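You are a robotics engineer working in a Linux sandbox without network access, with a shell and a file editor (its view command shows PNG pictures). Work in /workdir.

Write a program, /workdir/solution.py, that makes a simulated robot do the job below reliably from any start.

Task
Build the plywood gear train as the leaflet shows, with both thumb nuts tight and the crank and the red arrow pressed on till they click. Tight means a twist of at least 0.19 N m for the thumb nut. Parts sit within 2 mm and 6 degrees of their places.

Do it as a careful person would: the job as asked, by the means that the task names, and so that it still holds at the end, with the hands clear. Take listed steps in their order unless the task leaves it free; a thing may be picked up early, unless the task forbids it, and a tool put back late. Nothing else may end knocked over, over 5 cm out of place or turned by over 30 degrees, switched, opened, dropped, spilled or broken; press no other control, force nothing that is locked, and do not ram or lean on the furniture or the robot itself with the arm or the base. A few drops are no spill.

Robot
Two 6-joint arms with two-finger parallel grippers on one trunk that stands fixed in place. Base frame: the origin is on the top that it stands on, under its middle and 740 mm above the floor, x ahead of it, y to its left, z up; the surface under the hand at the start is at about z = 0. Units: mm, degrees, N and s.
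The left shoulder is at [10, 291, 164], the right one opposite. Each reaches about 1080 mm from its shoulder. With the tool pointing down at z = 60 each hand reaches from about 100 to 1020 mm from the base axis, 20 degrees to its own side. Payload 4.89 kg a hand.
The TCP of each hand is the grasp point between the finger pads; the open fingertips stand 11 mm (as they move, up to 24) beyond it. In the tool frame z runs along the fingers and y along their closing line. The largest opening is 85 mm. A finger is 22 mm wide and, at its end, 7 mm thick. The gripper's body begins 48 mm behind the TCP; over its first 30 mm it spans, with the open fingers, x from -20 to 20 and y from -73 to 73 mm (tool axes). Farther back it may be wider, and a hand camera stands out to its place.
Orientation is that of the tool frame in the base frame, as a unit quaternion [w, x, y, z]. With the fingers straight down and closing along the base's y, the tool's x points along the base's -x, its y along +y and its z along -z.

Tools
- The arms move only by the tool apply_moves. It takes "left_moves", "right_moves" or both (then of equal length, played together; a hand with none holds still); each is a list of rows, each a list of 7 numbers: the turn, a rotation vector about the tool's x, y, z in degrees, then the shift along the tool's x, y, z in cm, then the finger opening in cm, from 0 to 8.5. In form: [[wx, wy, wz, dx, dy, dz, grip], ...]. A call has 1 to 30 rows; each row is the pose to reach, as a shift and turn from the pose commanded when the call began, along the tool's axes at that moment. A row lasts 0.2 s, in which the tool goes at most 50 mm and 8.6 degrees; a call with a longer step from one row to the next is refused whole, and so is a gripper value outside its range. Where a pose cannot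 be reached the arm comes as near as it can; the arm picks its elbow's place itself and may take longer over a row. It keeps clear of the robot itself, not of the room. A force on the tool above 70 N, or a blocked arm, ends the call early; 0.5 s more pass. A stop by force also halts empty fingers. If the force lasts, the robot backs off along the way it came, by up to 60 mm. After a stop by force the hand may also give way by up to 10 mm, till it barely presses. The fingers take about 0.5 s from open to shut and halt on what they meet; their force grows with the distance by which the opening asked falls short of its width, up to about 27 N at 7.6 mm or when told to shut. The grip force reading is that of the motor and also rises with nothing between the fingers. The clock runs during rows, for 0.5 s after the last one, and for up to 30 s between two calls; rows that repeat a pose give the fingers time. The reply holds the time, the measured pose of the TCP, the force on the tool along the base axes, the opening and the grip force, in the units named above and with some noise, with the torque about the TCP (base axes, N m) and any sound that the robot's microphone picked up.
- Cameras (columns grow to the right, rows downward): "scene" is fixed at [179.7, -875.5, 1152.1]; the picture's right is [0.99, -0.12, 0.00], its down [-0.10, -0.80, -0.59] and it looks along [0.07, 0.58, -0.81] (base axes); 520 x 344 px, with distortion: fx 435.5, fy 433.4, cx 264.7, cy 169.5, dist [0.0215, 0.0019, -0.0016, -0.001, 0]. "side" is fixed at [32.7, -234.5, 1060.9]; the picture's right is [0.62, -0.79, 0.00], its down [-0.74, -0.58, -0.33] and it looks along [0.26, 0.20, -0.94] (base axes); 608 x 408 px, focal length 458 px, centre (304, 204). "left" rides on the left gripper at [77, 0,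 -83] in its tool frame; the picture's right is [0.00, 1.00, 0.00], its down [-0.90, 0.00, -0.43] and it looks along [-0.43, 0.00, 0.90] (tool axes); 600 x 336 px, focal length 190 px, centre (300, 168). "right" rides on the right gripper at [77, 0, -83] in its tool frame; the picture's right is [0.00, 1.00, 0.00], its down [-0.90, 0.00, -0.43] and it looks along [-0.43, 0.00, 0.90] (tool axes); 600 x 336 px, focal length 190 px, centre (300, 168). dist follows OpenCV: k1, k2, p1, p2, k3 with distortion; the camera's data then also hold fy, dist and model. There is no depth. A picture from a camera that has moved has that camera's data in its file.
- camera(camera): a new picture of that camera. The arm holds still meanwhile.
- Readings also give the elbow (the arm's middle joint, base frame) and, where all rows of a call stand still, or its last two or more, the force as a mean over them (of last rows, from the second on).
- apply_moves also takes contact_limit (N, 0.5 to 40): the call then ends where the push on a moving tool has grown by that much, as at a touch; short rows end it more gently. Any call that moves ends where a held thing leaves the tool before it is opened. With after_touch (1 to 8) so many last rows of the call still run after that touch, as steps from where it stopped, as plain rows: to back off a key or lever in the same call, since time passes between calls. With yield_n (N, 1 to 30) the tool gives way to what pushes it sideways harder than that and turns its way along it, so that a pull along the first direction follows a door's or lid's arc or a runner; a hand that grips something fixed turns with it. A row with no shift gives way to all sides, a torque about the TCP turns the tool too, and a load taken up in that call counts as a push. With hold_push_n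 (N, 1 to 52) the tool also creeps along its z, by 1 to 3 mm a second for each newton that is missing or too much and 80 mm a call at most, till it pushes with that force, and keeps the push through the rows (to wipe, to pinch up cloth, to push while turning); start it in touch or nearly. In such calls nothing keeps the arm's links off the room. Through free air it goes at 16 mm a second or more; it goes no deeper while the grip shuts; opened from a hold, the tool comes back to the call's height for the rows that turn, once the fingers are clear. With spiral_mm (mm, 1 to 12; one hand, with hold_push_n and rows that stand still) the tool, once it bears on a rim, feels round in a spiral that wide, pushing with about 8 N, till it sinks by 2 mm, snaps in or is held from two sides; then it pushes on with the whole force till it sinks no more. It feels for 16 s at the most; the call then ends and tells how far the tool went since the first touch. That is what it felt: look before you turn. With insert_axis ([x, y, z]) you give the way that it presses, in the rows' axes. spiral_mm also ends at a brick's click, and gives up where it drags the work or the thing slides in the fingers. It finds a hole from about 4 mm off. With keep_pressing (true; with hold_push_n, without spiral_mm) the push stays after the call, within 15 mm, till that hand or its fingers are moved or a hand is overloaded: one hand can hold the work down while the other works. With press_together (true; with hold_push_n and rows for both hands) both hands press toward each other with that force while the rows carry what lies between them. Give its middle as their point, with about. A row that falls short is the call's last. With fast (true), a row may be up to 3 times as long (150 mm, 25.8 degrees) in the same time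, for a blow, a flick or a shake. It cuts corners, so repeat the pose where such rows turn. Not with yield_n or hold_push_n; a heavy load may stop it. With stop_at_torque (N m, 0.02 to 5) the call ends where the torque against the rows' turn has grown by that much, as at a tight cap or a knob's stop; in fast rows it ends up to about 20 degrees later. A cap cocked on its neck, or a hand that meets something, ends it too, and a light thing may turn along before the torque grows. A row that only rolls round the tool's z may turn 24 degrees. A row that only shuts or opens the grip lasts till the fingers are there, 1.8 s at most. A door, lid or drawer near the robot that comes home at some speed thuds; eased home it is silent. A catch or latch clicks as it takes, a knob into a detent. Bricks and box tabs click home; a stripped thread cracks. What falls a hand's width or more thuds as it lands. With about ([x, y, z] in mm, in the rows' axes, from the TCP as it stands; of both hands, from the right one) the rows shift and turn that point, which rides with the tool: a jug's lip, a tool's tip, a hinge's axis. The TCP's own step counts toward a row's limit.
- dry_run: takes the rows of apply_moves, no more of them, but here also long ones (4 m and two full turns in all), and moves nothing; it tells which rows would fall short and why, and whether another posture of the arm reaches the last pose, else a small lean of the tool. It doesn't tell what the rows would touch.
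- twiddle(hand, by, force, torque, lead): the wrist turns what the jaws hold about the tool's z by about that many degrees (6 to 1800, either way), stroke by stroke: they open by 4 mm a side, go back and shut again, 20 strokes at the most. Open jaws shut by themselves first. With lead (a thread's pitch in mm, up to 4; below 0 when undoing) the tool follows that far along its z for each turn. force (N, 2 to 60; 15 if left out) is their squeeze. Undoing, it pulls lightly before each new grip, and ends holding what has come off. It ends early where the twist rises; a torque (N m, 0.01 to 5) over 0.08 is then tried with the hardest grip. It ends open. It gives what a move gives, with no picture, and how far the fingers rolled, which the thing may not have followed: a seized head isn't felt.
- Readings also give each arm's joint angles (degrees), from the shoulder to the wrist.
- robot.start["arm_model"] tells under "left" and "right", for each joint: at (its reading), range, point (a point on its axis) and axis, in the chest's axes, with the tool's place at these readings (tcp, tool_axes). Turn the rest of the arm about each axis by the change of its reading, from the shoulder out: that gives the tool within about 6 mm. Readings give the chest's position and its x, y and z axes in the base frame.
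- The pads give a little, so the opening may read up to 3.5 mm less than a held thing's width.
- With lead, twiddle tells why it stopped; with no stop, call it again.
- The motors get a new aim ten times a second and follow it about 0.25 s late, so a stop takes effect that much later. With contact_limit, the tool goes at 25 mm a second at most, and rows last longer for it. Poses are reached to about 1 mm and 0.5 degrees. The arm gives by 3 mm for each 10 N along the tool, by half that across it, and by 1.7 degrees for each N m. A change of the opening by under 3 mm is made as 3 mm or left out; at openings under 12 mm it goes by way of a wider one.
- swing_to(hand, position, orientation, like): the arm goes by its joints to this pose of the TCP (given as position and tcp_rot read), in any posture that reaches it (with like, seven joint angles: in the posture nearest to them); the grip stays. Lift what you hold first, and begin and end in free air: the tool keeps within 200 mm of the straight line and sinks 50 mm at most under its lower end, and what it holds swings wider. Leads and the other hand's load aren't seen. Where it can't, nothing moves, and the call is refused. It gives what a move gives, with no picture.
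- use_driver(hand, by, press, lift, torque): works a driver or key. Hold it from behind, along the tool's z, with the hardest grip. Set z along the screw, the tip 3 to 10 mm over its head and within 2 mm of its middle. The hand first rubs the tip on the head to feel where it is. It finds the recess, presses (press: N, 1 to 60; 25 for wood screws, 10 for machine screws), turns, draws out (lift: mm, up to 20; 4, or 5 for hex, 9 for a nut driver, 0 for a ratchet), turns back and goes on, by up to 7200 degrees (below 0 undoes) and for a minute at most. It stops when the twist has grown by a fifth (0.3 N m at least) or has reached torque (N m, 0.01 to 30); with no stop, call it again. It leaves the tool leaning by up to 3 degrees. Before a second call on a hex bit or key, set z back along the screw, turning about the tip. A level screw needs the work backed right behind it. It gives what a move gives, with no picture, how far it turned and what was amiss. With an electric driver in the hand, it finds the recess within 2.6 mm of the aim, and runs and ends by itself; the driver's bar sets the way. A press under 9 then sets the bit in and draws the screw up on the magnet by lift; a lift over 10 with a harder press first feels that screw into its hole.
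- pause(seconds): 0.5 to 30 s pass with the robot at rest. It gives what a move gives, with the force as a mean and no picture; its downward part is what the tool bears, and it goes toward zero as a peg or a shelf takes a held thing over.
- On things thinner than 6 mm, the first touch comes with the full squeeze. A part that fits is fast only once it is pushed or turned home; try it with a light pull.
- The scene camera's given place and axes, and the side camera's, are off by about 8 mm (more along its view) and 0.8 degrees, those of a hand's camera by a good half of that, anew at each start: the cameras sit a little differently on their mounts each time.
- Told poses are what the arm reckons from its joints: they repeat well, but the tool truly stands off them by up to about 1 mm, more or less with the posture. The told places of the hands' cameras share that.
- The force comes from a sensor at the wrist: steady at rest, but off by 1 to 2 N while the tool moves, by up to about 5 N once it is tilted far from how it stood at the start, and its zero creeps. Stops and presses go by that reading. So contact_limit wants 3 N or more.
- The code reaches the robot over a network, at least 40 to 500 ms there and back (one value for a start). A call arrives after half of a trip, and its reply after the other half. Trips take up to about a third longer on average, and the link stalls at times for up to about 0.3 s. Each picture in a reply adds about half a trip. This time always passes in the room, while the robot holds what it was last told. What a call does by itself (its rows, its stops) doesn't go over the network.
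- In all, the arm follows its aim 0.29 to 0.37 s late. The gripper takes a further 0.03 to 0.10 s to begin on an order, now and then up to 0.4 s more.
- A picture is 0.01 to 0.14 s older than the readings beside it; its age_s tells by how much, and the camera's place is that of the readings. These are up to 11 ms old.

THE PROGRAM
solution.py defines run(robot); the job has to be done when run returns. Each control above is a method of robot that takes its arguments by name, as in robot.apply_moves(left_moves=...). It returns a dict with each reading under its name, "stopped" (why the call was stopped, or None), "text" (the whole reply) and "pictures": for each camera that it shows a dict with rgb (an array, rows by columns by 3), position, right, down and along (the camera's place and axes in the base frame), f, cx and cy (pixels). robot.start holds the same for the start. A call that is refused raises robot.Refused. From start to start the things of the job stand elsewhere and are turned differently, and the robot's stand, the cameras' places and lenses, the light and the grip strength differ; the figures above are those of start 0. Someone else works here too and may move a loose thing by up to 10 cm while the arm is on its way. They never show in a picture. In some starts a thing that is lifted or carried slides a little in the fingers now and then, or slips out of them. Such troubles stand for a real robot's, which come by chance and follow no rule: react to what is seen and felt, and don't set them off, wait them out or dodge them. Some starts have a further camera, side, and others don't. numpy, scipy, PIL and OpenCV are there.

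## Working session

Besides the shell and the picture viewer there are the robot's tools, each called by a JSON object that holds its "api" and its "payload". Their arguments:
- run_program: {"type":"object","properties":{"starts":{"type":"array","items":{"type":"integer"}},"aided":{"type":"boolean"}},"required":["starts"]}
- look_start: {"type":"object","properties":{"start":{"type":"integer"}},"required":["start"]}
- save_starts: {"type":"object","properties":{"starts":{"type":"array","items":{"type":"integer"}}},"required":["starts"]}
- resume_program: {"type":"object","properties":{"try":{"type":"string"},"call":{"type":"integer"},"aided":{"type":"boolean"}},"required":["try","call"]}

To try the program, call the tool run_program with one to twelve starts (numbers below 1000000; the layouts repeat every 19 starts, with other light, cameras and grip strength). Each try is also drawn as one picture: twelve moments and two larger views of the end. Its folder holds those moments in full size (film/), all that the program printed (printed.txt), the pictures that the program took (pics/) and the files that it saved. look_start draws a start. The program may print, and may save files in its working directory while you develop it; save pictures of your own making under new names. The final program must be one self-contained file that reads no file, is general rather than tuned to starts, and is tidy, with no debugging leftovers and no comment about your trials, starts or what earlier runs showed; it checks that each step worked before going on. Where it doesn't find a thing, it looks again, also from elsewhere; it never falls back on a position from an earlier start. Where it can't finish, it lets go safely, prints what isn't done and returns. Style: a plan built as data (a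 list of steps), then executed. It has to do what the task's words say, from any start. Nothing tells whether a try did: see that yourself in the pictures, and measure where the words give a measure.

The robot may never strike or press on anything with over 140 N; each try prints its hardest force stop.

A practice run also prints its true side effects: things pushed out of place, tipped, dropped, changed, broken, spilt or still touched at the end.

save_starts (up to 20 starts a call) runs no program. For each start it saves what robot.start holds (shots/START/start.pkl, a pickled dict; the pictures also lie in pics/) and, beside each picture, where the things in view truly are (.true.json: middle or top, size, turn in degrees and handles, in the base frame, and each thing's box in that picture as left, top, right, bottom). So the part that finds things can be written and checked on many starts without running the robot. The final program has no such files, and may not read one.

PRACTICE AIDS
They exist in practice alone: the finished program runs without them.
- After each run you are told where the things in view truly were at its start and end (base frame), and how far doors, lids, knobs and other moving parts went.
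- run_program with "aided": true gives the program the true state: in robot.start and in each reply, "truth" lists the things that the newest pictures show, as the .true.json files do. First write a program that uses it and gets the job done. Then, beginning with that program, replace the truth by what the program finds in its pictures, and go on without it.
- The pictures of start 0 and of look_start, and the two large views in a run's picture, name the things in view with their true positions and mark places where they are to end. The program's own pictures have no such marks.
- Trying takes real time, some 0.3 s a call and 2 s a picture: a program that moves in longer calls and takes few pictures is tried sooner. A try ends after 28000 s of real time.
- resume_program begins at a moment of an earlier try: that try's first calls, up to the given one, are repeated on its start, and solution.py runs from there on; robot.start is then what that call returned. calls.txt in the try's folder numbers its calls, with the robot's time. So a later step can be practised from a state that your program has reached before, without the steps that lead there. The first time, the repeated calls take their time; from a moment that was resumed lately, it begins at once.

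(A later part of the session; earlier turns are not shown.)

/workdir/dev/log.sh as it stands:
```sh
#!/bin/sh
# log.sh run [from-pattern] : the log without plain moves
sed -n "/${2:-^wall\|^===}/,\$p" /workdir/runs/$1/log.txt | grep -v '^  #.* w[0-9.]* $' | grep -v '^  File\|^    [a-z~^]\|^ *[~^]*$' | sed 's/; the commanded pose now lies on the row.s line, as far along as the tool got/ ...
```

{"api": "run_program", "payload": {"starts": [212,213,214,215,216,217,218,219,220,221,222,223], "aided": true}}

```text
start 212: the program ran to its end; ended at 1279 s after 493 calls; force stops 1, the hardest at 70 N; side effects: none; picture: runs/034_start212/film.png
truly, at the start (base frame, mm): gear train base middle [312.0, 42.0, 37.0], turned -91.0 degrees; drive pinion middle [297.0, 432.0, 50.0], turned -77.0 degrees; double gear middle [365.0, 359.0, 24.0], turned -76.0 degrees; double gear middle [167.0, 161.0, 8.0], turned -113.0 degrees; output gear middle [216.0, 302.0, 36.0], turned 1.0 degrees; short spacer middle [303.0, 506.0, 5.0], turned 34.0 degrees; tall spacer middle [275.0, 369.0, 25.0], turned -89.0 degrees; pillar sleeve middle [441.0, -333.0, 18.0], turned 20.0 degrees; pillar sleeve middle [336.0, -243.0, 34.0], turned -123.0 degrees; bridge plate middle [382.0, -255.0, 28.0], turned -90.0 degrees; thumb nut middle [197.0, -157.0, 6.0], turned -62.0 degrees; thumb nut middle [187.0, -312.0, 6.0], turned 51.0 degrees; crank middle [284.0, -241.0, 27.0], turned 147.0 degrees; arrow middle [207.0, -64.0, 6.0], turned -120.0 degrees; gear train leaflet middle [595.0, 24.0, 133.0], turned -89.0 degrees; bridge parts board middle [320.0, -255.0, 13.0], turned -90.0 degrees
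truly, at the end (base frame, mm): gear train base middle [309.0, 41.0, 37.0], turned -92.0 degrees; drive pinion middle [312.0, 105.0, 56.0], turned 87.0 degrees; double gear middle [308.0, 20.0, 39.0], turned 84.0 degrees; double gear middle [310.0, 62.0, 30.0], turned -89.0 degrees; output gear middle [307.0, -23.0, 65.0], turned -92.0 degrees; pillar sleeve middle [305.0, -71.0, 38.0], turned 88.0 degrees; pillar sleeve middle [314.0, 153.0, 38.0], turned -161.0 degrees; bridge plate middle [309.0, 41.0, 59.0], turned -92.0 degrees; thumb nut middle [314.0, 153.0, 68.0], turned 153.0 degrees; thumb nut middle [304.0, -71.0, 68.0], turned -127.0 degrees; crank middle [300.0, 105.0, 91.0], turned -93.0 degrees; arrow middle [296.0, -22.0, 86.0], turned -93.0 degrees; gear parts board middle [321.0, 348.0, 8.0], turned -89.0 degrees; bridge parts board middle [320.0, -255.0, 13.0], turned -90.0 degrees
['step 12 '] [] ['The gear train is built.', 'END clock 1278.5 cpu 58 MB 349']

start 213: the program ran to its end; ended at 1341 s after 539 calls; force stops 1, the hardest at 70 N; side effects: none; picture: runs/034_start213/film.png
truly, at the start (base frame, mm): gear train base middle [327.0, 146.0, 37.0], turned -92.0 degrees; drive pinion middle [445.0, 550.0, 34.0], turned -106.0 degrees; double gear middle [355.0, 445.0, 24.0], turned -74.0 degrees; double gear middle [221.0, 175.0, 8.0], turned -43.0 degrees; output gear middle [224.0, 547.0, 41.0], turned 128.0 degrees; short spacer middle [311.0, 519.0, 21.0], turned 174.0 degrees; tall spacer middle [290.0, 469.0, 25.0], turned -49.0 degrees; pillar sleeve middle [426.0, -81.0, 18.0], turned -149.0 degrees; pillar sleeve middle [290.0, -97.0, 34.0], turned 27.0 degrees; bridge plate middle [368.0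, -152.0, 28.0], turned -91.0 degrees; thumb nut middle [322.0, -327.0, 6.0], turned -65.0 degrees; thumb nut middle [200.0, -172.0, 6.0], turned 50.0 degrees; crank middle [291.0, -163.0, 27.0], turned -103.0 degrees; arrow middle [206.0, -59.0, 6.0], turned 163.0 degrees; gear train leaflet middle [589.0, 197.0, 133.0], turned -94.0 degrees; gear parts board middle [312.0, 433.0, 8.0], turned -87.0 degrees
truly, at the end (base frame, mm): gear train base middle [324.0, 146.0, 37.0], turned -92.0 degrees; drive pinion middle [326.0, 210.0, 56.0], turned 89.0 degrees; double gear middle [323.0, 125.0, 39.0], turned -92.0 degrees; double gear middle [324.0, 167.0, 30.0], turned -92.0 degrees; output gear middle [321.0, 82.0, 65.0], turned -93.0 degrees; short spacer middle [323.0, 125.0, 27.0], turned -14.0 degrees; tall spacer middle [321.0, 82.0, 31.0], turned 110.0 degrees; pillar sleeve middle [328.0, 258.0, 38.0], turned -42.0 degrees; pillar sleeve middle [320.0, 34.0, 38.0], turned -96.0 degrees; bridge plate middle [324.0, 146.0, 59.0], turned 88.0 degrees; thumb nut middle [320.0, 34.0, 68.0], turned -52.0 degrees; thumb nut middle [328.0, 258.0, 68.0], turned -31.0 degrees; crank middle [314.0, 210.0, 91.0], turned -91.0 degrees; arrow middle [310.0, 83.0, 86.0], turned -94.0 degrees; gear parts board middle [312.0, 433.0, 8.0], turned -87.0 degrees; bridge parts board middle [307.0, -151.0, 13.0], turned -91.0 degrees
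['step 12 '] ['#372 the thumb nut seems to have moved'] ['The gear train is built.', 'END clock 1340.6 cpu 52 MB 351']

start 214: the program ran to its end; ended at 2582 s after 1239 calls; force stops 0; side effects: none; picture: runs/034_start214/film.png
truly, at the start (base frame, mm): gear train base middle [274.0, 168.0, 37.0], turned 178.0 degrees; drive pinion middle [412.0, 645.0, 11.0], turned 2.0 degrees; double gear middle [370.0, 404.0, 24.0], turned 135.0 degrees; double gear middle [197.0, 46.0, 8.0], turned -176.0 degrees; output gear middle [219.0, 280.0, 25.0], turned 0.0 degrees; short spacer middle [481.0, 464.0, 5.0], turned -89.0 degrees; tall spacer middle [282.0, 415.0, 25.0], turned 93.0 degrees; pillar sleeve middle [195.0, -55.0, 18.0], turned 145.0 degrees; pillar sleeve middle [315.0, -141.0, 34.0], turned -168.0 degrees; bridge plate middle [390.0, -181.0, 28.0], turned -92.0 degrees; thumb nut middle [291.0, 17.0, 6.0], turned -115.0 degrees; thumb nut middle [395.0, 32.0, 6.0], turned 175.0 degrees; crank middle [297.0, -214.0, 27.0], turned -62.0 degrees; arrow middle [250.0, -122.0, 22.0], turned 27.0 degrees; gear train leaflet middle [598.0, 115.0, 133.0], turned -90.0 degrees; gear parts board middle [326.0, 453.0, 8.0], turned -89.0 degrees
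truly, at the end (base frame, mm): gear train base middle [274.0, 170.0, 37.0], turned 178.0 degrees; drive pinion middle [337.0, 168.0, 56.0], turned 178.0 degrees; double gear middle [252.0, 171.0, 39.0], turned -2.0 degrees; double gear middle [295.0, 169.0, 30.0], turned -2.0 degrees; output gear middle [210.0, 172.0, 65.0], turned 99.0 degrees; tall spacer middle [210.0, 172.0, 31.0], turned -158.0 degrees; pillar sleeve middle [385.0, 167.0, 38.0], turned 67.0 degrees; pillar sleeve middle [161.0, 173.0, 38.0], turned -112.0 degrees; bridge plate middle [273.0, 170.0, 59.0], turned 178.0 degrees; thumb nut middle [162.0, 174.0, 68.0], turned 132.0 degrees; thumb nut middle [386.0, 166.0, 68.0], turned 25.0 degrees; crank middle [297.0, -214.0, 27.0], turned -62.0 degrees; arrow middle [365.0, -405.0, 6.0], turned 165.0 degrees; gear parts board middle [326.0, 453.0, 8.0], turned -89.0 degrees; bridge parts board middle [328.0, -179.0, 13.0], turned -92.0 degrees
['step 11 '] ['#250 the output gear seems to have moved', "#544 the arrow can't be taken the right way", "#643 the arrow can't be taken the right way", "#742 the arrow can't be taken the right way", "#841 the arrow can't be taken the right way", "#940 the arrow can't be taken the right way", "#1039 the arrow can't be taken the right way", "#1138 the arrow can't be taken the right way", "#1237 the arrow can't be taken the right way"] ['Stopped, because the arrow pressed on the output gear went w', 'END clock 2581.9 cpu 82 MB 342']

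start 215: the program ran to its end; ended at 1525 s after 570 calls; force stops 0; side effects: none; picture: runs/034_start215/film.png
truly, at the start (base frame, mm): gear train base middle [275.0, -51.0, 37.0], turned -81.0 degrees; drive pinion middle [361.0, 422.0, 11.0], turned 1.0 degrees; double gear middle [361.0, 249.0, 24.0], turned -79.0 degrees; double gear middle [465.0, 253.0, 8.0], turned 20.0 degrees; output gear middle [427.0, 149.0, 34.0], turned -84.0 degrees; short spacer middle [243.0, 356.0, 21.0], turned -72.0 degrees; tall spacer middle [296.0, 290.0, 25.0], turned -154.0 degrees; pillar sleeve middle [167.0, 62.0, 18.0], turned 119.0 degrees; pillar sleeve middle [297.0, -331.0, 34.0], turned -88.0 degrees; bridge plate middle [359.0, -380.0, 28.0], turned -88.0 degrees; thumb nut middle [250.0, -536.0, 6.0], turned -86.0 degrees; thumb nut middle [166.0, -253.0, 6.0], turned 64.0 degrees; crank middle [294.0, -389.0, 27.0], turned -88.0 degrees; arrow middle [163.0, -157.0, 6.0], turned -155.0 degrees; gear train leaflet middle [618.0, -100.0, 133.0], turned -90.0 degrees; gear parts board middle [316.0, 241.0, 8.0], turned -92.0 degrees
truly, at the end (base frame, mm): gear train base middle [272.0, -52.0, 37.0], turned -81.0 degrees; drive pinion middle [262.0, 11.0, 56.0], turned 98.0 degrees; double gear middle [269.0, -31.0, 30.0], turned -81.0 degrees; double gear middle [275.0, -73.0, 39.0], turned 137.0 degrees; output gear middle [282.0, -115.0, 65.0], turned 97.0 degrees; short spacer middle [275.0, -73.0, 27.0], turned 19.0 degrees; tall spacer middle [282.0, -115.0, 31.0], turned -118.0 degrees; pillar sleeve middle [255.0, 59.0, 38.0], turned 121.0 degrees; pillar sleeve middle [289.0, -163.0, 38.0], turned -67.0 degrees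; bridge plate middle [272.0, -52.0, 59.0], turned -81.0 degrees; thumb nut middle [289.0, -163.0, 68.0], turned -117.0 degrees; thumb nut middle [255.0, 59.0, 68.0], turned -134.0 degrees; crank middle [250.0, 9.0, 91.0], turned -82.0 degrees; arrow middle [271.0, -116.0, 86.0], turned -83.0 degrees; bridge parts board middle [297.0, -383.0, 13.0], turned -88.0 degrees; gear parts board middle [316.0, 241.0, 8.0], turned -92.0 degrees
['step 12 '] ['#192 the fingers did not close on the double gear as they shou'] ['The gear train is built.', 'END clock 1525.2 cpu 58 MB 337']

start 216: the program ran to its end; ended at 1410 s after 580 calls; force stops 0; side effects: none; picture: runs/034_start216/film.png
truly, at the start (base frame, mm): gear train base middle [292.0, 3.0, 37.0], turned -84.0 degrees; drive pinion middle [187.0, 475.0, 34.0], turned -76.0 degrees; double gear middle [305.0, 341.0, 24.0], turned 14.0 degrees; double gear middle [172.0, -63.0, 8.0], turned 125.0 degrees; output gear middle [160.0, 363.0, 35.0], turned 28.0 degrees; short spacer middle [129.0, 297.0, 5.0], turned -76.0 degrees; tall spacer middle [243.0, 339.0, 25.0], turned 49.0 degrees; pillar sleeve middle [149.0, -298.0, 18.0], turned -29.0 degrees; pillar sleeve middle [288.0, -276.0, 34.0], turned 45.0 degrees; bridge plate middle [332.0, -305.0, 28.0], turned -90.0 degrees; thumb nut middle [391.0, -186.0, 6.0], turned 52.0 degrees; thumb nut middle [239.0, -430.0, 22.0], turned -173.0 degrees; crank middle [234.0, -320.0, 27.0], turned 179.0 degrees; arrow middle [149.0, -348.0, 6.0], turned -161.0 degrees; gear train leaflet middle [561.0, -44.0, 133.0], turned -90.0 degrees
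truly, at the end (base frame, mm): gear train base middle [288.0, 3.0, 37.0], turned -85.0 degrees; drive pinion middle [283.0, 66.0, 56.0], turned 96.0 degrees; double gear middle [290.0, -19.0, 39.0], turned 95.0 degrees; double gear middle [287.0, 24.0, 30.0], turned -85.0 degrees; output gear middle [294.0, -61.0, 65.0], turned 95.0 degrees; pillar sleeve middle [299.0, -109.0, 38.0], turned -153.0 degrees; pillar sleeve middle [278.0, 114.0, 38.0], turned -78.0 degrees; bridge plate middle [289.0, 3.0, 59.0], turned -85.0 degrees; thumb nut middle [278.0, 114.0, 68.0], turned 157.0 degrees; thumb nut middle [299.0, -109.0, 68.0], turned -135.0 degrees; crank middle [271.0, 65.0, 91.0], turned -84.0 degrees; arrow middle [283.0, -62.0, 86.0], turned -85.0 degrees; gear parts board middle [270.0, 290.0, 8.0], turned -90.0 degrees; bridge parts board middle [270.0, -305.0, 13.0], turned -90.0 degrees
['step 12 '] [] ['The gear train is built.', 'END clock 1409.9 cpu 56 MB 342']

start 217: the program ran to its end; ended at 1407 s after 571 calls; force stops 0; side effects: none; picture: runs/034_start217/film.png
truly, at the start (base frame, mm): gear train base middle [330.0, -49.0, 37.0], turned -45.0 degrees; drive pinion middle [386.0, 360.0, 50.0], turned -77.0 degrees; double gear middle [367.0, 217.0, 24.0], turned -4.0 degrees; double gear middle [177.0, 278.0, 8.0], turned 61.0 degrees; output gear middle [180.0, 135.0, 25.0], turned -31.0 degrees; short spacer middle [210.0, 385.0, 5.0], turned -171.0 degrees; tall spacer middle [291.0, 264.0, 25.0], turned 134.0 degrees; pillar sleeve middle [171.0, -259.0, 18.0], turned 120.0 degrees; pillar sleeve middle [307.0, -331.0, 34.0], turned 137.0 degrees; bridge plate middle [403.0, -356.0, 28.0], turned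 -96.0 degrees; thumb nut middle [267.0, -217.0, 22.0], turned 41.0 degrees; thumb nut middle [475.0, -369.0, 6.0], turned -3.0 degrees; crank middle [308.0, -381.0, 27.0], turned -66.0 degrees; arrow middle [299.0, -501.0, 6.0], turned 55.0 degrees; gear train leaflet middle [574.0, -11.0, 133.0], turned -91.0 degrees; bridge parts board middle [342.0, -349.0, 13.0], turned -96.0 degrees
truly, at the end (base frame, mm): gear train base middle [328.0, -51.0, 37.0], turned -45.0 degrees; drive pinion middle [283.0, -6.0, 56.0], turned 135.0 degrees; double gear middle [313.0, -36.0, 30.0], turned -45.0 degrees; double gear middle [343.0, -66.0, 39.0], turned -45.0 degrees; output gear middle [373.0, -97.0, 65.0], turned 135.0 degrees; short spacer middle [343.0, -67.0, 27.0], turned 157.0 degrees; tall spacer middle [373.0, -97.0, 31.0], turned 43.0 degrees; pillar sleeve middle [249.0, 28.0, 38.0], turned 26.0 degrees; pillar sleeve middle [407.0, -131.0, 38.0], turned 158.0 degrees; bridge plate middle [328.0, -52.0, 59.0], turned -45.0 degrees; thumb nut middle [249.0, 28.0, 68.0], turned 165.0 degrees; thumb nut middle [407.0, -131.0, 68.0], turned 112.0 degrees; crank middle [274.0, -15.0, 91.0], turned -44.0 degrees; arrow middle [365.0, -105.0, 86.0], turned -46.0 degrees; gear parts board middle [320.0, 240.0, 8.0], turned -90.0 degrees; bridge parts board middle [342.0, -349.0, 13.0], turned -96.0 degrees
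['step 12 '] ['#166 the fingers did not close on the double gear as they shou'] ['The gear train is built.', 'END clock 1407.2 cpu 55 MB 341']

start 218: the program ran to its end; ended at 1329 s after 559 calls; force stops 0; side effects: none; picture: runs/034_start218/film.png
truly, at the start (base frame, mm): gear train base middle [314.0, 50.0, 37.0], turned 76.0 degrees; drive pinion middle [277.0, 507.0, 34.0], turned -142.0 degrees; double gear middle [364.0, 350.0, 24.0], turned -77.0 degrees; double gear middle [174.0, 185.0, 8.0], turned -52.0 degrees; output gear middle [197.0, 415.0, 33.0], turned -161.0 degrees; short spacer middle [394.0, 280.0, 21.0], turned 55.0 degrees; tall spacer middle [300.0, 371.0, 25.0], turned 155.0 degrees; pillar sleeve middle [442.0, -191.0, 18.0], turned -38.0 degrees; pillar sleeve middle [322.0, -203.0, 34.0], turned -90.0 degrees; bridge plate middle [382.0, -255.0, 28.0], turned -90.0 degrees; thumb nut middle [261.0, -424.0, 6.0], turned 79.0 degrees; thumb nut middle [198.0, -206.0, 6.0], turned 91.0 degrees; crank middle [290.0, -291.0, 27.0], turned -60.0 degrees; arrow middle [172.0, -90.0, 6.0], turned 88.0 degrees; gear train leaflet middle [608.0, 17.0, 133.0], turned -90.0 degrees; bridge parts board middle [320.0, -255.0, 13.0], turned -90.0 degrees
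truly, at the end (base frame, mm): gear train base middle [311.0, 50.0, 37.0], turned 77.0 degrees; drive pinion middle [296.0, -12.0, 56.0], turned 77.0 degrees; double gear middle [316.0, 70.0, 39.0], turned 77.0 degrees; double gear middle [307.0, 29.0, 30.0], turned 77.0 degrees; output gear middle [326.0, 112.0, 65.0], turned -104.0 degrees; short spacer middle [316.0, 70.0, 27.0], turned 33.0 degrees; tall spacer middle [326.0, 112.0, 31.0], turned 143.0 degrees; pillar sleeve middle [337.0, 159.0, 38.0], turned 47.0 degrees; pillar sleeve middle [285.0, -59.0, 38.0], turned 102.0 degrees; bridge plate middle [311.0, 50.0, 59.0], turned 77.0 degrees; thumb nut middle [337.0, 159.0, 68.0], turned -34.0 degrees; thumb nut middle [285.0, -59.0, 68.0], turned -68.0 degrees; crank middle [308.0, -15.0, 91.0], turned 77.0 degrees; arrow middle [337.0, 109.0, 86.0], turned 76.0 degrees; gear parts board middle [320.0, 340.0, 8.0], turned -90.0 degrees; bridge parts board middle [320.0, -255.0, 13.0], turned -90.0 degrees
['step 12 '] ['#448 there is no clear way back for the left hand', '#502 there is no clear way back for the left hand'] ['The gear train is built.', 'END clock 1328.5 cpu 66 MB 341']

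start 219: the program ran to its end; ended at 1228 s after 494 calls; force stops 0; side effects: none; picture: runs/034_start219/film.png
truly, at the start (base frame, mm): gear train base middle [295.0, 71.0, 37.0], turned 33.0 degrees; drive pinion middle [334.0, 234.0, 50.0], turned 69.0 degrees; double gear middle [355.0, 390.0, 24.0], turned -108.0 degrees; double gear middle [168.0, 274.0, 8.0], turned -83.0 degrees; output gear middle [415.0, 252.0, 41.0], turned -64.0 degrees; short spacer middle [196.0, 411.0, 5.0], turned 129.0 degrees; tall spacer middle [311.0, 325.0, 25.0], turned -128.0 degrees; pillar sleeve middle [337.0, -389.0, 34.0], turned 17.0 degrees; pillar sleeve middle [287.0, -227.0, 34.0], turned -83.0 degrees; bridge plate middle [392.0, -270.0, 28.0], turned -89.0 degrees; thumb nut middle [198.0, -139.0, 6.0], turned 92.0 degrees; thumb nut middle [370.0, -86.0, 6.0], turned 36.0 degrees; crank middle [300.0, -308.0, 27.0], turned -59.0 degrees; arrow middle [277.0, -181.0, 22.0], turned 106.0 degrees; gear train leaflet middle [585.0, 99.0, 133.0], turned -85.0 degrees; bridge parts board middle [330.0, -271.0, 13.0], turned -89.0 degrees
truly, at the end (base frame, mm): gear train base middle [295.0, 69.0, 37.0], turned 34.0 degrees; drive pinion middle [242.0, 33.0, 56.0], turned 34.0 degrees; double gear middle [313.0, 80.0, 39.0], turned -146.0 degrees; double gear middle [278.0, 57.0, 30.0], turned 34.0 degrees; output gear middle [349.0, 104.0, 65.0], turned -147.0 degrees; tall spacer middle [349.0, 104.0, 31.0], turned -12.0 degrees; pillar sleeve middle [389.0, 131.0, 38.0], turned 55.0 degrees; pillar sleeve middle [202.0, 7.0, 38.0], turned -34.0 degrees; bridge plate middle [295.0, 69.0, 59.0], turned 34.0 degrees; thumb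 nut middle [202.0, 7.0, 68.0], turned -70.0 degrees; thumb nut middle [389.0, 130.0, 68.0], turned 87.0 degrees; crank middle [249.0, 23.0, 91.0], turned 34.0 degrees; arrow middle [355.0, 95.0, 86.0], turned 33.0 degrees; gear parts board middle [342.0, 338.0, 8.0], turned -91.0 degrees; bridge parts board middle [330.0, -271.0, 13.0], turned -89.0 degrees
['step 12 '] [] ['The gear train is built.', 'END clock 1227.5 cpu 55 MB 349']

start 220: the program ran to its end; ended at 1368 s after 529 calls; force stops 0; side effects: none; picture: runs/034_start220/film.png
truly, at the start (base frame, mm): gear train base middle [268.0, 55.0, 37.0], turned -168.0 degrees; drive pinion middle [413.0, 375.0, 34.0], turned 12.0 degrees; double gear middle [318.0, 384.0, 24.0], turned -79.0 degrees; double gear middle [315.0, 521.0, 17.0], turned -118.0 degrees; output gear middle [388.0, 303.0, 33.0], turned 87.0 degrees; short spacer middle [326.0, 192.0, 5.0], turned -9.0 degrees; tall spacer middle [229.0, 400.0, 25.0], turned -92.0 degrees; pillar sleeve middle [364.0, -77.0, 18.0], turned -52.0 degrees; pillar sleeve middle [295.0, -269.0, 34.0], turned -170.0 degrees; bridge plate middle [332.0, -255.0, 28.0], turned -90.0 degrees; thumb nut middle [396.0, -307.0, 6.0], turned 40.0 degrees; thumb nut middle [410.0, -208.0, 6.0], turned 75.0 degrees; crank middle [246.0, -231.0, 27.0], turned -160.0 degrees; arrow middle [153.0, -221.0, 6.0], turned -151.0 degrees; gear train leaflet middle [523.0, 86.0, 133.0], turned -90.0 degrees; gear parts board middle [274.0, 376.0, 8.0], turned -92.0 degrees
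truly, at the end (base frame, mm): gear train base middle [268.0, 50.0, 37.0], turned -167.0 degrees; drive pinion middle [330.0, 64.0, 56.0], turned 12.0 degrees; double gear middle [289.0, 55.0, 30.0], turned 11.0 degrees; double gear middle [247.0, 45.0, 39.0], turned -124.0 degrees; output gear middle [205.0, 35.0, 65.0], turned -170.0 degrees; short spacer middle [247.0, 45.0, 27.0], turned -54.0 degrees; pillar sleeve middle [377.0, 75.0, 38.0], turned 168.0 degrees; pillar sleeve middle [159.0, 25.0, 38.0], turned 35.0 degrees; bridge plate middle [268.0, 50.0, 59.0], turned 13.0 degrees; thumb nut middle [159.0, 25.0, 68.0], turned -39.0 degrees; thumb nut middle [377.0, 75.0, 68.0], turned 106.0 degrees; crank middle [328.0, 76.0, 91.0], turned -167.0 degrees; arrow middle [203.0, 46.0, 86.0], turned -167.0 degrees; gear parts board middle [274.0, 376.0, 8.0], turned -92.0 degrees; bridge parts board middle [270.0, -255.0, 13.0], turned -90.0 degrees
['step 12 '] [] ['The gear train is built.', 'END clock 1367.7 cpu 53 MB 345']

start 221: the program ran to its end; ended at 1339 s after 559 calls; force stops 0; side effects: none; picture: runs/034_start221/film.png
truly, at the start (base frame, mm): gear train base middle [321.0, -31.0, 37.0], turned -154.0 degrees; drive pinion middle [382.0, 398.0, 34.0], turned -96.0 degrees; double gear middle [354.0, 194.0, 24.0], turned -6.0 degrees; double gear middle [232.0, 387.0, 17.0], turned -113.0 degrees; output gear middle [258.0, 170.0, 41.0], turned -78.0 degrees; short spacer middle [404.0, 270.0, 5.0], turned 23.0 degrees; tall spacer middle [298.0, 275.0, 25.0], turned 8.0 degrees; pillar sleeve middle [431.0, -357.0, 18.0], turned 148.0 degrees; pillar sleeve middle [334.0, -377.0, 34.0], turned 76.0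 degrees; bridge plate middle [374.0, -380.0, 28.0], turned -92.0 degrees; thumb nut middle [211.0, -426.0, 12.0], turned 62.0 degrees; thumb nut middle [220.0, -185.0, 6.0], turned -50.0 degrees; crank middle [277.0, -365.0, 27.0], turned 18.0 degrees; arrow middle [440.0, -204.0, 6.0], turned 118.0 degrees; gear train leaflet middle [602.0, -36.0, 133.0], turned -85.0 degrees; gear parts board middle [302.0, 247.0, 8.0], turned -85.0 degrees
truly, at the end (base frame, mm): gear train base middle [319.0, -33.0, 37.0], turned -154.0 degrees; drive pinion middle [376.0, -4.0, 56.0], turned -154.0 degrees; double gear middle [338.0, -23.0, 30.0], turned -154.0 degrees; double gear middle [300.0, -42.0, 39.0], turned -153.0 degrees; output gear middle [262.0, -61.0, 65.0], turned 26.0 degrees; short spacer middle [300.0, -42.0, 27.0], turned -131.0 degrees; tall spacer middle [262.0, -61.0, 31.0], turned 154.0 degrees; pillar sleeve middle [419.0, 17.0, 38.0], turned -39.0 degrees; pillar sleeve middle [218.0, -82.0, 38.0], turned 80.0 degrees; bridge plate middle [319.0, -32.0, 59.0], turned -154.0 degrees; thumb nut middle [219.0, -82.0, 68.0], turned -135.0 degrees; thumb nut middle [419.0, 17.0, 68.0], turned 135.0 degrees; crank middle [371.0, 7.0, 91.0], turned -153.0 degrees; arrow middle [257.0, -51.0, 86.0], turned -154.0 degrees; bridge parts board middle [312.0, -378.0, 13.0], turned -92.0 degrees; gear parts board middle [302.0, 247.0, 8.0], turned -85.0 degrees
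['step 12 '] ['#273 the pillar sleeve slipped out of the fingers'] ['The gear train is built.', 'END clock 1339.2 cpu 57 MB 344']

start 222: the program ran to its end; ended at 1556 s after 556 calls; force stops 0; side effects: none; picture: runs/034_start222/film.png
truly, at the start (base frame, mm): gear train base middle [320.0, 95.0, 37.0], turned -90.0 degrees; drive pinion middle [438.0, 544.0, 34.0], turned -117.0 degrees; double gear middle [364.0, 400.0, 24.0], turned -77.0 degrees; double gear middle [351.0, 558.0, 8.0], turned 98.0 degrees; output gear middle [210.0, 215.0, 25.0], turned -138.0 degrees; short spacer middle [397.0, 297.0, 21.0], turned 27.0 degrees; tall spacer middle [275.0, 387.0, 25.0], turned -88.0 degrees; pillar sleeve middle [250.0, -189.0, 34.0], turned 131.0 degrees; pillar sleeve middle [309.0, -146.0, 34.0], turned -87.0 degrees; bridge plate middle [372.0, -194.0, 28.0], turned -87.0 degrees; thumb nut middle [283.0, -390.0, 6.0], turned -24.0 degrees; thumb nut middle [183.0, -160.0, 6.0], turned -156.0 degrees; crank middle [282.0, -236.0, 27.0], turned -57.0 degrees; arrow middle [414.0, -10.0, 6.0], turned -80.0 degrees; gear train leaflet middle [581.0, 140.0, 133.0], turned -89.0 degrees; bridge parts board middle [310.0, -198.0, 13.0], turned -87.0 degrees
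truly, at the end (base frame, mm): gear train base middle [318.0, 94.0, 37.0], turned -91.0 degrees; drive pinion middle [318.0, 158.0, 56.0], turned 90.0 degrees; double gear middle [318.0, 115.0, 30.0], turned 91.0 degrees; double gear middle [317.0, 73.0, 39.0], turned 86.0 degrees; output gear middle [317.0, 30.0, 65.0], turned 90.0 degrees; short spacer middle [318.0, 73.0, 27.0], turned 22.0 degrees; tall spacer middle [317.0, 30.0, 31.0], turned -69.0 degrees; pillar sleeve middle [317.0, -18.0, 38.0], turned 95.0 degrees; pillar sleeve middle [319.0, 206.0, 38.0], turned 105.0 degrees; bridge plate middle [318.0, 94.0, 59.0], turned -91.0 degrees; thumb nut middle [317.0, -18.0, 68.0], turned -132.0 degrees; thumb nut middle [319.0, 206.0, 68.0], turned -145.0 degrees; crank middle [306.0, 158.0, 91.0], turned -91.0 degrees; arrow middle [306.0, 30.0, 86.0], turned -91.0 degrees; gear parts board middle [320.0, 390.0, 8.0], turned -90.0 degrees; bridge parts board middle [310.0, -198.0, 13.0], turned -87.0 degrees
['step 12 '] ['#109 the fingers did not close on the tall spacer as they shou'] ['The gear train is built.', 'END clock 1555.3 cpu 64 MB 343']

start 223: the program ran to its end; ended at 1450 s after 611 calls; force stops 0; side effects: none; picture: runs/034_start223/film.png
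truly, at the start (base frame, mm): gear train base middle [281.0, -86.0, 37.0], turned -6.0 degrees; drive pinion middle [478.0, 236.0, 34.0], turned 170.0 degrees; double gear middle [308.0, 198.0, 24.0], turned 85.0 degrees; double gear middle [186.0, 55.0, 8.0], turned 53.0 degrees; output gear middle [153.0, 324.0, 25.0], turned 159.0 degrees; short spacer middle [222.0, 242.0, 21.0], turned 112.0 degrees; tall spacer middle [272.0, 286.0, 25.0], turned -161.0 degrees; pillar sleeve middle [448.0, -435.0, 18.0], turned -55.0 degrees; pillar sleeve middle [325.0, -316.0, 34.0], turned 6.0 degrees; bridge plate middle [368.0, -323.0, 28.0], turned -92.0 degrees; thumb nut middle [445.0, -267.0, 6.0], turned -138.0 degrees; thumb nut middle [190.0, -242.0, 6.0], turned 148.0 degrees; crank middle [274.0, -355.0, 27.0], turned -62.0 degrees; arrow middle [243.0, -441.0, 22.0], turned 103.0 degrees; gear train leaflet middle [601.0, -94.0, 133.0], turned -91.0 degrees; bridge parts board middle [306.0, -320.0, 13.0], turned -92.0 degrees
truly, at the end (base frame, mm): gear train base middle [280.0, -89.0, 37.0], turned -6.0 degrees; drive pinion middle [216.0, -83.0, 56.0], turned -6.0 degrees; double gear middle [301.0, -92.0, 39.0], turned 174.0 degrees; double gear middle [259.0, -87.0, 30.0], turned -6.0 degrees; output gear middle [343.0, -96.0, 65.0], turned -6.0 degrees; tall spacer middle [343.0, -96.0, 31.0], turned 15.0 degrees; pillar sleeve middle [391.0, -100.0, 38.0], turned -48.0 degrees; pillar sleeve middle [168.0, -78.0, 38.0], turned -137.0 degrees; bridge plate middle [280.0, -89.0, 59.0], turned 174.0 degrees; thumb nut middle [391.0, -101.0, 68.0], turned 114.0 degrees; thumb nut middle [168.0, -78.0, 68.0], turned 112.0 degrees; crank middle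 [215.0, -95.0, 91.0], turned -6.0 degrees; arrow middle [342.0, -107.0, 86.0], turned -6.0 degrees; gear parts board middle [308.0, 259.0, 8.0], turned -73.0 degrees; bridge parts board middle [306.0, -320.0, 13.0], turned -92.0 degrees
['step 12 '] [] ['The gear train is built.', 'END clock 1450.4 cpu 65 MB 343']
```

```bash
cd /workdir; sh dev/log.sh 034_start214 "=== step 11" 230 | head -50; sh dev/log.sh 034_start214 "=== step 5" 230 | head -42
```

```text
=== step 11 the arrow pressed on the output gear call 449 clock 1126.0
 base sup [0.62, 0.62, 0.62, 0.51, 0.53] d [-0.01  0.15] 0.08 err[-0.6 -0.1 -0. ] yaw 178 tilt 0
 shaft 458 output gear c[209.54 171.97  64.96] yaw -81.2 tilt 0.1 ~err[-0.5 -0.  -0. ] yaw 99 tilt 0
   sups   [0.28, 0.17, 0.13, 0.13, 0.16, 0.2, 0.14, 0.13, 0.15]
 spot 462 0.70 arrow c[ 250.02 -122.58   22.01] yaw 27.4 tilt 0.0 ~err[ 0.  -0.6  0. ] yaw 27 tilt 0
 move right interim lean 0/0 worth 1.78 width 22 open 35 daring 0 goal [ 365. -394.    0.] tilt 0
  #467 dry_run every row is in reach
   felt False miss [-0.4  0.1 -0.5] 
   sups seize [0.55, 0.53] 
 load 473 sup 0.51 d [ 0.4 -0.3  0. ] [-0.   0.   0.1] arrow c[ 364.41 -404.35   94.88] yaw 0.1 tilt 0.1 ~err[-0.6 -0.3 -0.1] yaw 0 tilt 0
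  #474 1169s  r30 contact=4 p[ 365.2 -394.2   26.4] F[-0.9  0.5  1.9] T[-0.06 -0.17  0.03] w21.6 stopped in row 30 (right hand): TOUCH
   felt True miss [ 0.1 -0.2  3. ] h -0.0
 spot 479 0.77 arrow c[ 365.28 -405.06    6.  ] yaw 0.1 tilt 0.0 ~err[ 0.3 -0.1 -0. ] yaw 0 tilt 0
 move right interim lean 0/0 worth 1.78 width 22 open 35 daring 0 goal [ 365. -416.    0.] tilt 0
  #484 dry_run every row is in reach
   felt False miss [ 0.3 -0.2 -0.4] 
   sups seize [0.57, 0.56] 
 load 490 sup 0.61 d [-0.  -0.2  0. ] [-0.  -0.   0.2] arrow c[ 365.17 -404.78   96.47] yaw 179.7 tilt 0.1 ~err[0.2 0.2 0.5] yaw 180 tilt 0
  #491 1201s  r30 contact=4 p[ 364.7 -415.8   26.4] F[0.1 0.8 2. ] T[-0.11 -0.03  0.03] w21.6 stopped in row 30 (right hand): TOUCH
   felt True miss [-0.   0.1  2.9] h -0.1
 spot 496 0.80 arrow c[ 365.13 -405.53    6.  ] yaw 180.0 tilt 0.0 ~err[ 0.1  0.5 -0. ] yaw 180 tilt 0
 move right interim lean 0/0 worth 1.78 width 22 open 35 daring 0 goal [ 365. -394.    0.] tilt 0
  #501 dry_run every row is in reach
   felt False miss [0.  0.1 0.1] 
   sups seize [0.58, 0.57] 
 load 507 sup 0.54 d [-0.4 -0.2  0. ] [-0.   0.1 -0.4] arrow c[ 365.24 -405.66   95.89] yaw 0.8 tilt 0.1 ~err[-0.8 -0.7 -0.1] yaw 1 tilt 0
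  #508 1232s  r30 contact=4 p[ 365.6 -393.7   26.8] F[-0.4  0.3  1.3] T[-0.02 -0.1   0.04] w21.6 stopped in row 30 (right hand): TOUCH
   felt True miss [ 0.5 -0.   2.8] h -0.2
 spot 513 0.77 arrow c[ 365.67 -405.08    6.  ] yaw 0.4 tilt 0.0 ~err[-0.3 -0.1 -0. ] yaw 1 tilt 0
 move right interim lean 0/0 worth 1.78 width 22 open 35 daring 0 goal [ 375.63 -402.15    0.  ] tilt 0
  #518 dry_run every row is in reach
   felt False miss [ 0.1  0.6 -0.2] 
   sups seize [0.57, 0.57] 
 load 524 sup 0.51 d [ 0.2 -0.3  0. ] [-0. -0. -0.] arrow c[ 364.97 -405.04   95.78] yaw -75.1 tilt 0.1 ~err[-1.  -0.  -0.2] yaw -75 tilt 0
  #525 1262s  r30 contact=4 p[ 376.3 -402.6   26.7] F[-1.2  0.5  2. ] T[-0.03 -0.21  0.02] w22.0 stopped in row 30 (right hand): TOUCH
   felt True miss [ 0.3 -0.3  3. ] h 0.0
 spot 530 0.75 arrow c[ 365.59 -405.62    6.  ] yaw -75.1 tilt 0.0 ~err[-0.4  0.4 -0. ] yaw -75 tilt 0
 move right interim lean 0/0 worth 1.78 width 22 open 35 daring 0 goal [ 362.15 -394.37    0.  ] tilt 0
  #535 dry_run every row is in reach
   felt False miss [0.6 0.  0.2] 
   sups seize [0.57, 0.55] 
 load 541 sup 0.53 d [-0.5 -0.3  0. ] [-0.   0.   0.2] arrow c[ 365.05 -405.39   95.54] yaw 14.9 tilt 0.4 ~err[ 0.1 -0.4 -0.5] yaw 15 tilt 0
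  #542 1291s  r30 contact=4 p[ 362.  -393.    27.1] F[-0.2  0.2  1.5] T[-0.02 -0.1   0.04] w22.0 stopped in row 30 (right hand): TOUCH
   felt True miss [-0.2  0.3  3. ] h 0.0
TROUBLE #544 the arrow can't be taken the right way
the arrow pressed on the output gear: the arrow can't be taken the right way
 base sup [0.6, 0.6, 0.6, 0.6, 0.6] d [-0.47  0.02] 0.10 err[-1.  -0.1  0. ] yaw 178 tilt 0
 shaft 556 output gear c[209.06 171.89  64.96] yaw -81.2 tilt 0.1 ~err[-0.9 -0.1 -0. ] yaw 99 tilt 0
   sups   [0.19, 0.15, 0.14, 0.16, 0.23, 0.17, 0.14, 0.14, 0.17]
 spot 561 0.77 arrow c[ 365.07 -404.55    6.  ] yaw 14.7 tilt 0.0 ~err[ 0.1 -0.5 -0. ] yaw 15 tilt 0
=== step 5 the output gear on the fourth axle call 229 clock 434.4
 spot 232 0.61 output gear c[219.06 279.49  25.25] yaw -0.5 tilt 0.0 ~err[ 0.1 -0.5  0.2] yaw 0 tilt 0
 round 4 output gear c[219.1  279.51  25.25] yaw -0.5 tilt 0.0 ~err[ 44.1 -47.5   0.2] yaw 4 tilt 0
   sups walk_round [0.14] [0.09, 0.08, 0.07, 0.08, 0.1, 0.08, 0.07, 0.07, 0.1]
 move left direct lean 10/10 worth 2.16 width 14 open 27 daring 0 goal [210.51 169.29  39.8 ] tilt 0
  #244 461s  l30  p[187.3 269.5  89.7] F[ 0.5 -1.  -0.4] T[ 0.13  0.07 -0.03] w26.6 left hand out of reach, approached as far as the arm can: row 6 (row 6: the arm would meet the robot's body; short by 1.0 mm and 4.0 degrees)
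  #245 462s  l30  p[187.3 269.5  89.6] F[ 0.8 -0.8 -0.3] T[ 0.1   0.1  -0.03] w26.6 left hand out of reach, approached as far as the arm can: row 1 (row 1: the arm would meet the robot's body; short by 1.0 mm and 7.0 degrees)
  #246 463s  l30  p[187.3 269.5  89.6] F[ 0.6 -0.5 -0.1] T[ 0.07  0.07 -0.01] w26.6 left hand out of reach, approached as far as the arm can: row 1 (row 1: the arm would meet the robot's body; short by 1.0 mm and 7.0 degrees)
   sups seize  
 move left direct lean 10/10 worth 2.16 width 14 open 27 daring 0 goal [210.51 169.29  39.8 ] tilt 0
TROUBLE #250 the output gear seems to have moved
the output gear on the fourth axle: the output gear seems to have moved
 spot 254 0.59 output gear c[174.77 326.88  25.25] yaw -176.1 tilt 0.0 ~err[-0.2 -0.1  0.2] yaw 4 tilt 0
 spot 257 0.58 output gear c[174.97 326.92  25.25] yaw -176.2 tilt 0.0 ~err[-0.  -0.1  0.3] yaw 4 tilt 0
 spot 266 0.66 output gear c[174.91 327.01  25.25] yaw -176.2 tilt 0.0 ~err[-0.1  0.   0.2] yaw 4 tilt 0
 round 4 output gear c[174.91 327.01  25.25] yaw -96.2 tilt 0.0 ~err[-0.1  0.   0.2] yaw 4 tilt 0
   sups walk_round [0.49] [0.3, 0.26, 0.26, 0.29, 0.31, 0.28, 0.26, 0.28, 0.32]
 move left direct lean 20/20 worth 1.70 width 14 open 27 daring 0 goal [210.51 169.29  39.8 ] tilt 0
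  #272 dry_run every row is in reach
   felt False miss [ 0.1 -0.1 -0. ] 
   sups seize [0.02, 0.46, 0.47] 
 load 279 sup 0.45 d [-0.3 -0.1 -0. ] [-0.  -0.3  0.1] output gear c[210.25 169.45 133.27] yaw -1.4 tilt 0.2 ~err[-0.8  0.5  0.3] yaw 99 tilt 0
 base sup [0.62, 0.45, 0.43, 0.44, 0.41] d [-0.53 -0.27] -0.15 err[-0.1 -0.8 -0. ] yaw 178 tilt 0
   felt False miss [0.3 0.2 0.2] h 65.7
 load 282 sup 0.45 d [ 0.  0. -0.] [ 0.   0.  -0.1] output gear c[210.17 169.34  91.07] yaw -1.3 tilt 0.2 ~err[-0.8  0.3  0.1] yaw 99 tilt 0
 base sup [0.58, 0.48, 0.4, 0.43, 0.38] d [-0.08  0.04] -0.04 err[-0.2 -0.8  0. ] yaw 178 tilt 0
  #283 522s  l10 contact=8.0 p[215.2 173.9  95.6] F[ 0.  -0.4 -0.2] T[ 0.08  0.07 -0.03] w13.7 stopped in row 5 (left hand): TOUCH
   felt True miss [ 0.1 -0.1 24.5] h 58.3
  #284 529s  l3 hold_pu=8 spiral_=4 insert_=[ 0.33 -0.    0.94] p[214.9 174.4  77.3] F[ 0.9 -1.3  1.2] T[ 0.14  0.06 -0.03] w13.7 the left tool went since the first touch: [-0.2, 0.6, 0.1] | stopped in row 3 (left hand): it sank a
  #285 531s  l3 contact=8.0 p[215.1 174.4  77.3] F[ 0.6 -1.2  1.4] T[ 0.12  0.08 -0.03] w13.7 stopped in row 3 (left hand): TOUCH
   felt True miss [0.2 0.  6.2] h 40.0
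   felt False miss [-0.   0.  -0.3] h 40.0
 base sup [0.56, 0.43, 0.37, 0.38, 0.34] d [-0.18 -0.09] 0.06 err[-0.4 -0.9  0. ] yaw 178 tilt 0
 onpin 289 -0.1 output gear c[209.69 169.16  64.96] yaw -1.2 tilt 0.1 ~err[-1.3 -0.8 -0. ] yaw 99 tilt 0
   sups find_on_pin [0.51, 0.23, 0.2, 0.16, 0.18, 0.16] 
 done None local [ 0.04 -0.05 -0.09] spin 0.6 output gear c[209.69 169.16  64.96] yaw -1.2 tilt 0.1 ~err[-1.3 -0.8 -0. ] yaw 99 tilt 0
=== step 6 the pillar sleeve on the first post call 290 clock 535.5
 spot 294 0.70 pillar sleeve c[194.75 -55.35  18.  ] yaw 135.7 tilt 0.0 ~err[-0.2 -0.4  0. ] yaw 145 tilt 0
 move right direct lean 0/0 worth 2.29 width 18 open 31 daring 0 goal [385.44 163.68  20.  ] tilt 0
  #299 dry_run every row is in reach
   felt False miss [0.2 0.3 0. ] 
   sups seize [0.56, 0.55] 
```

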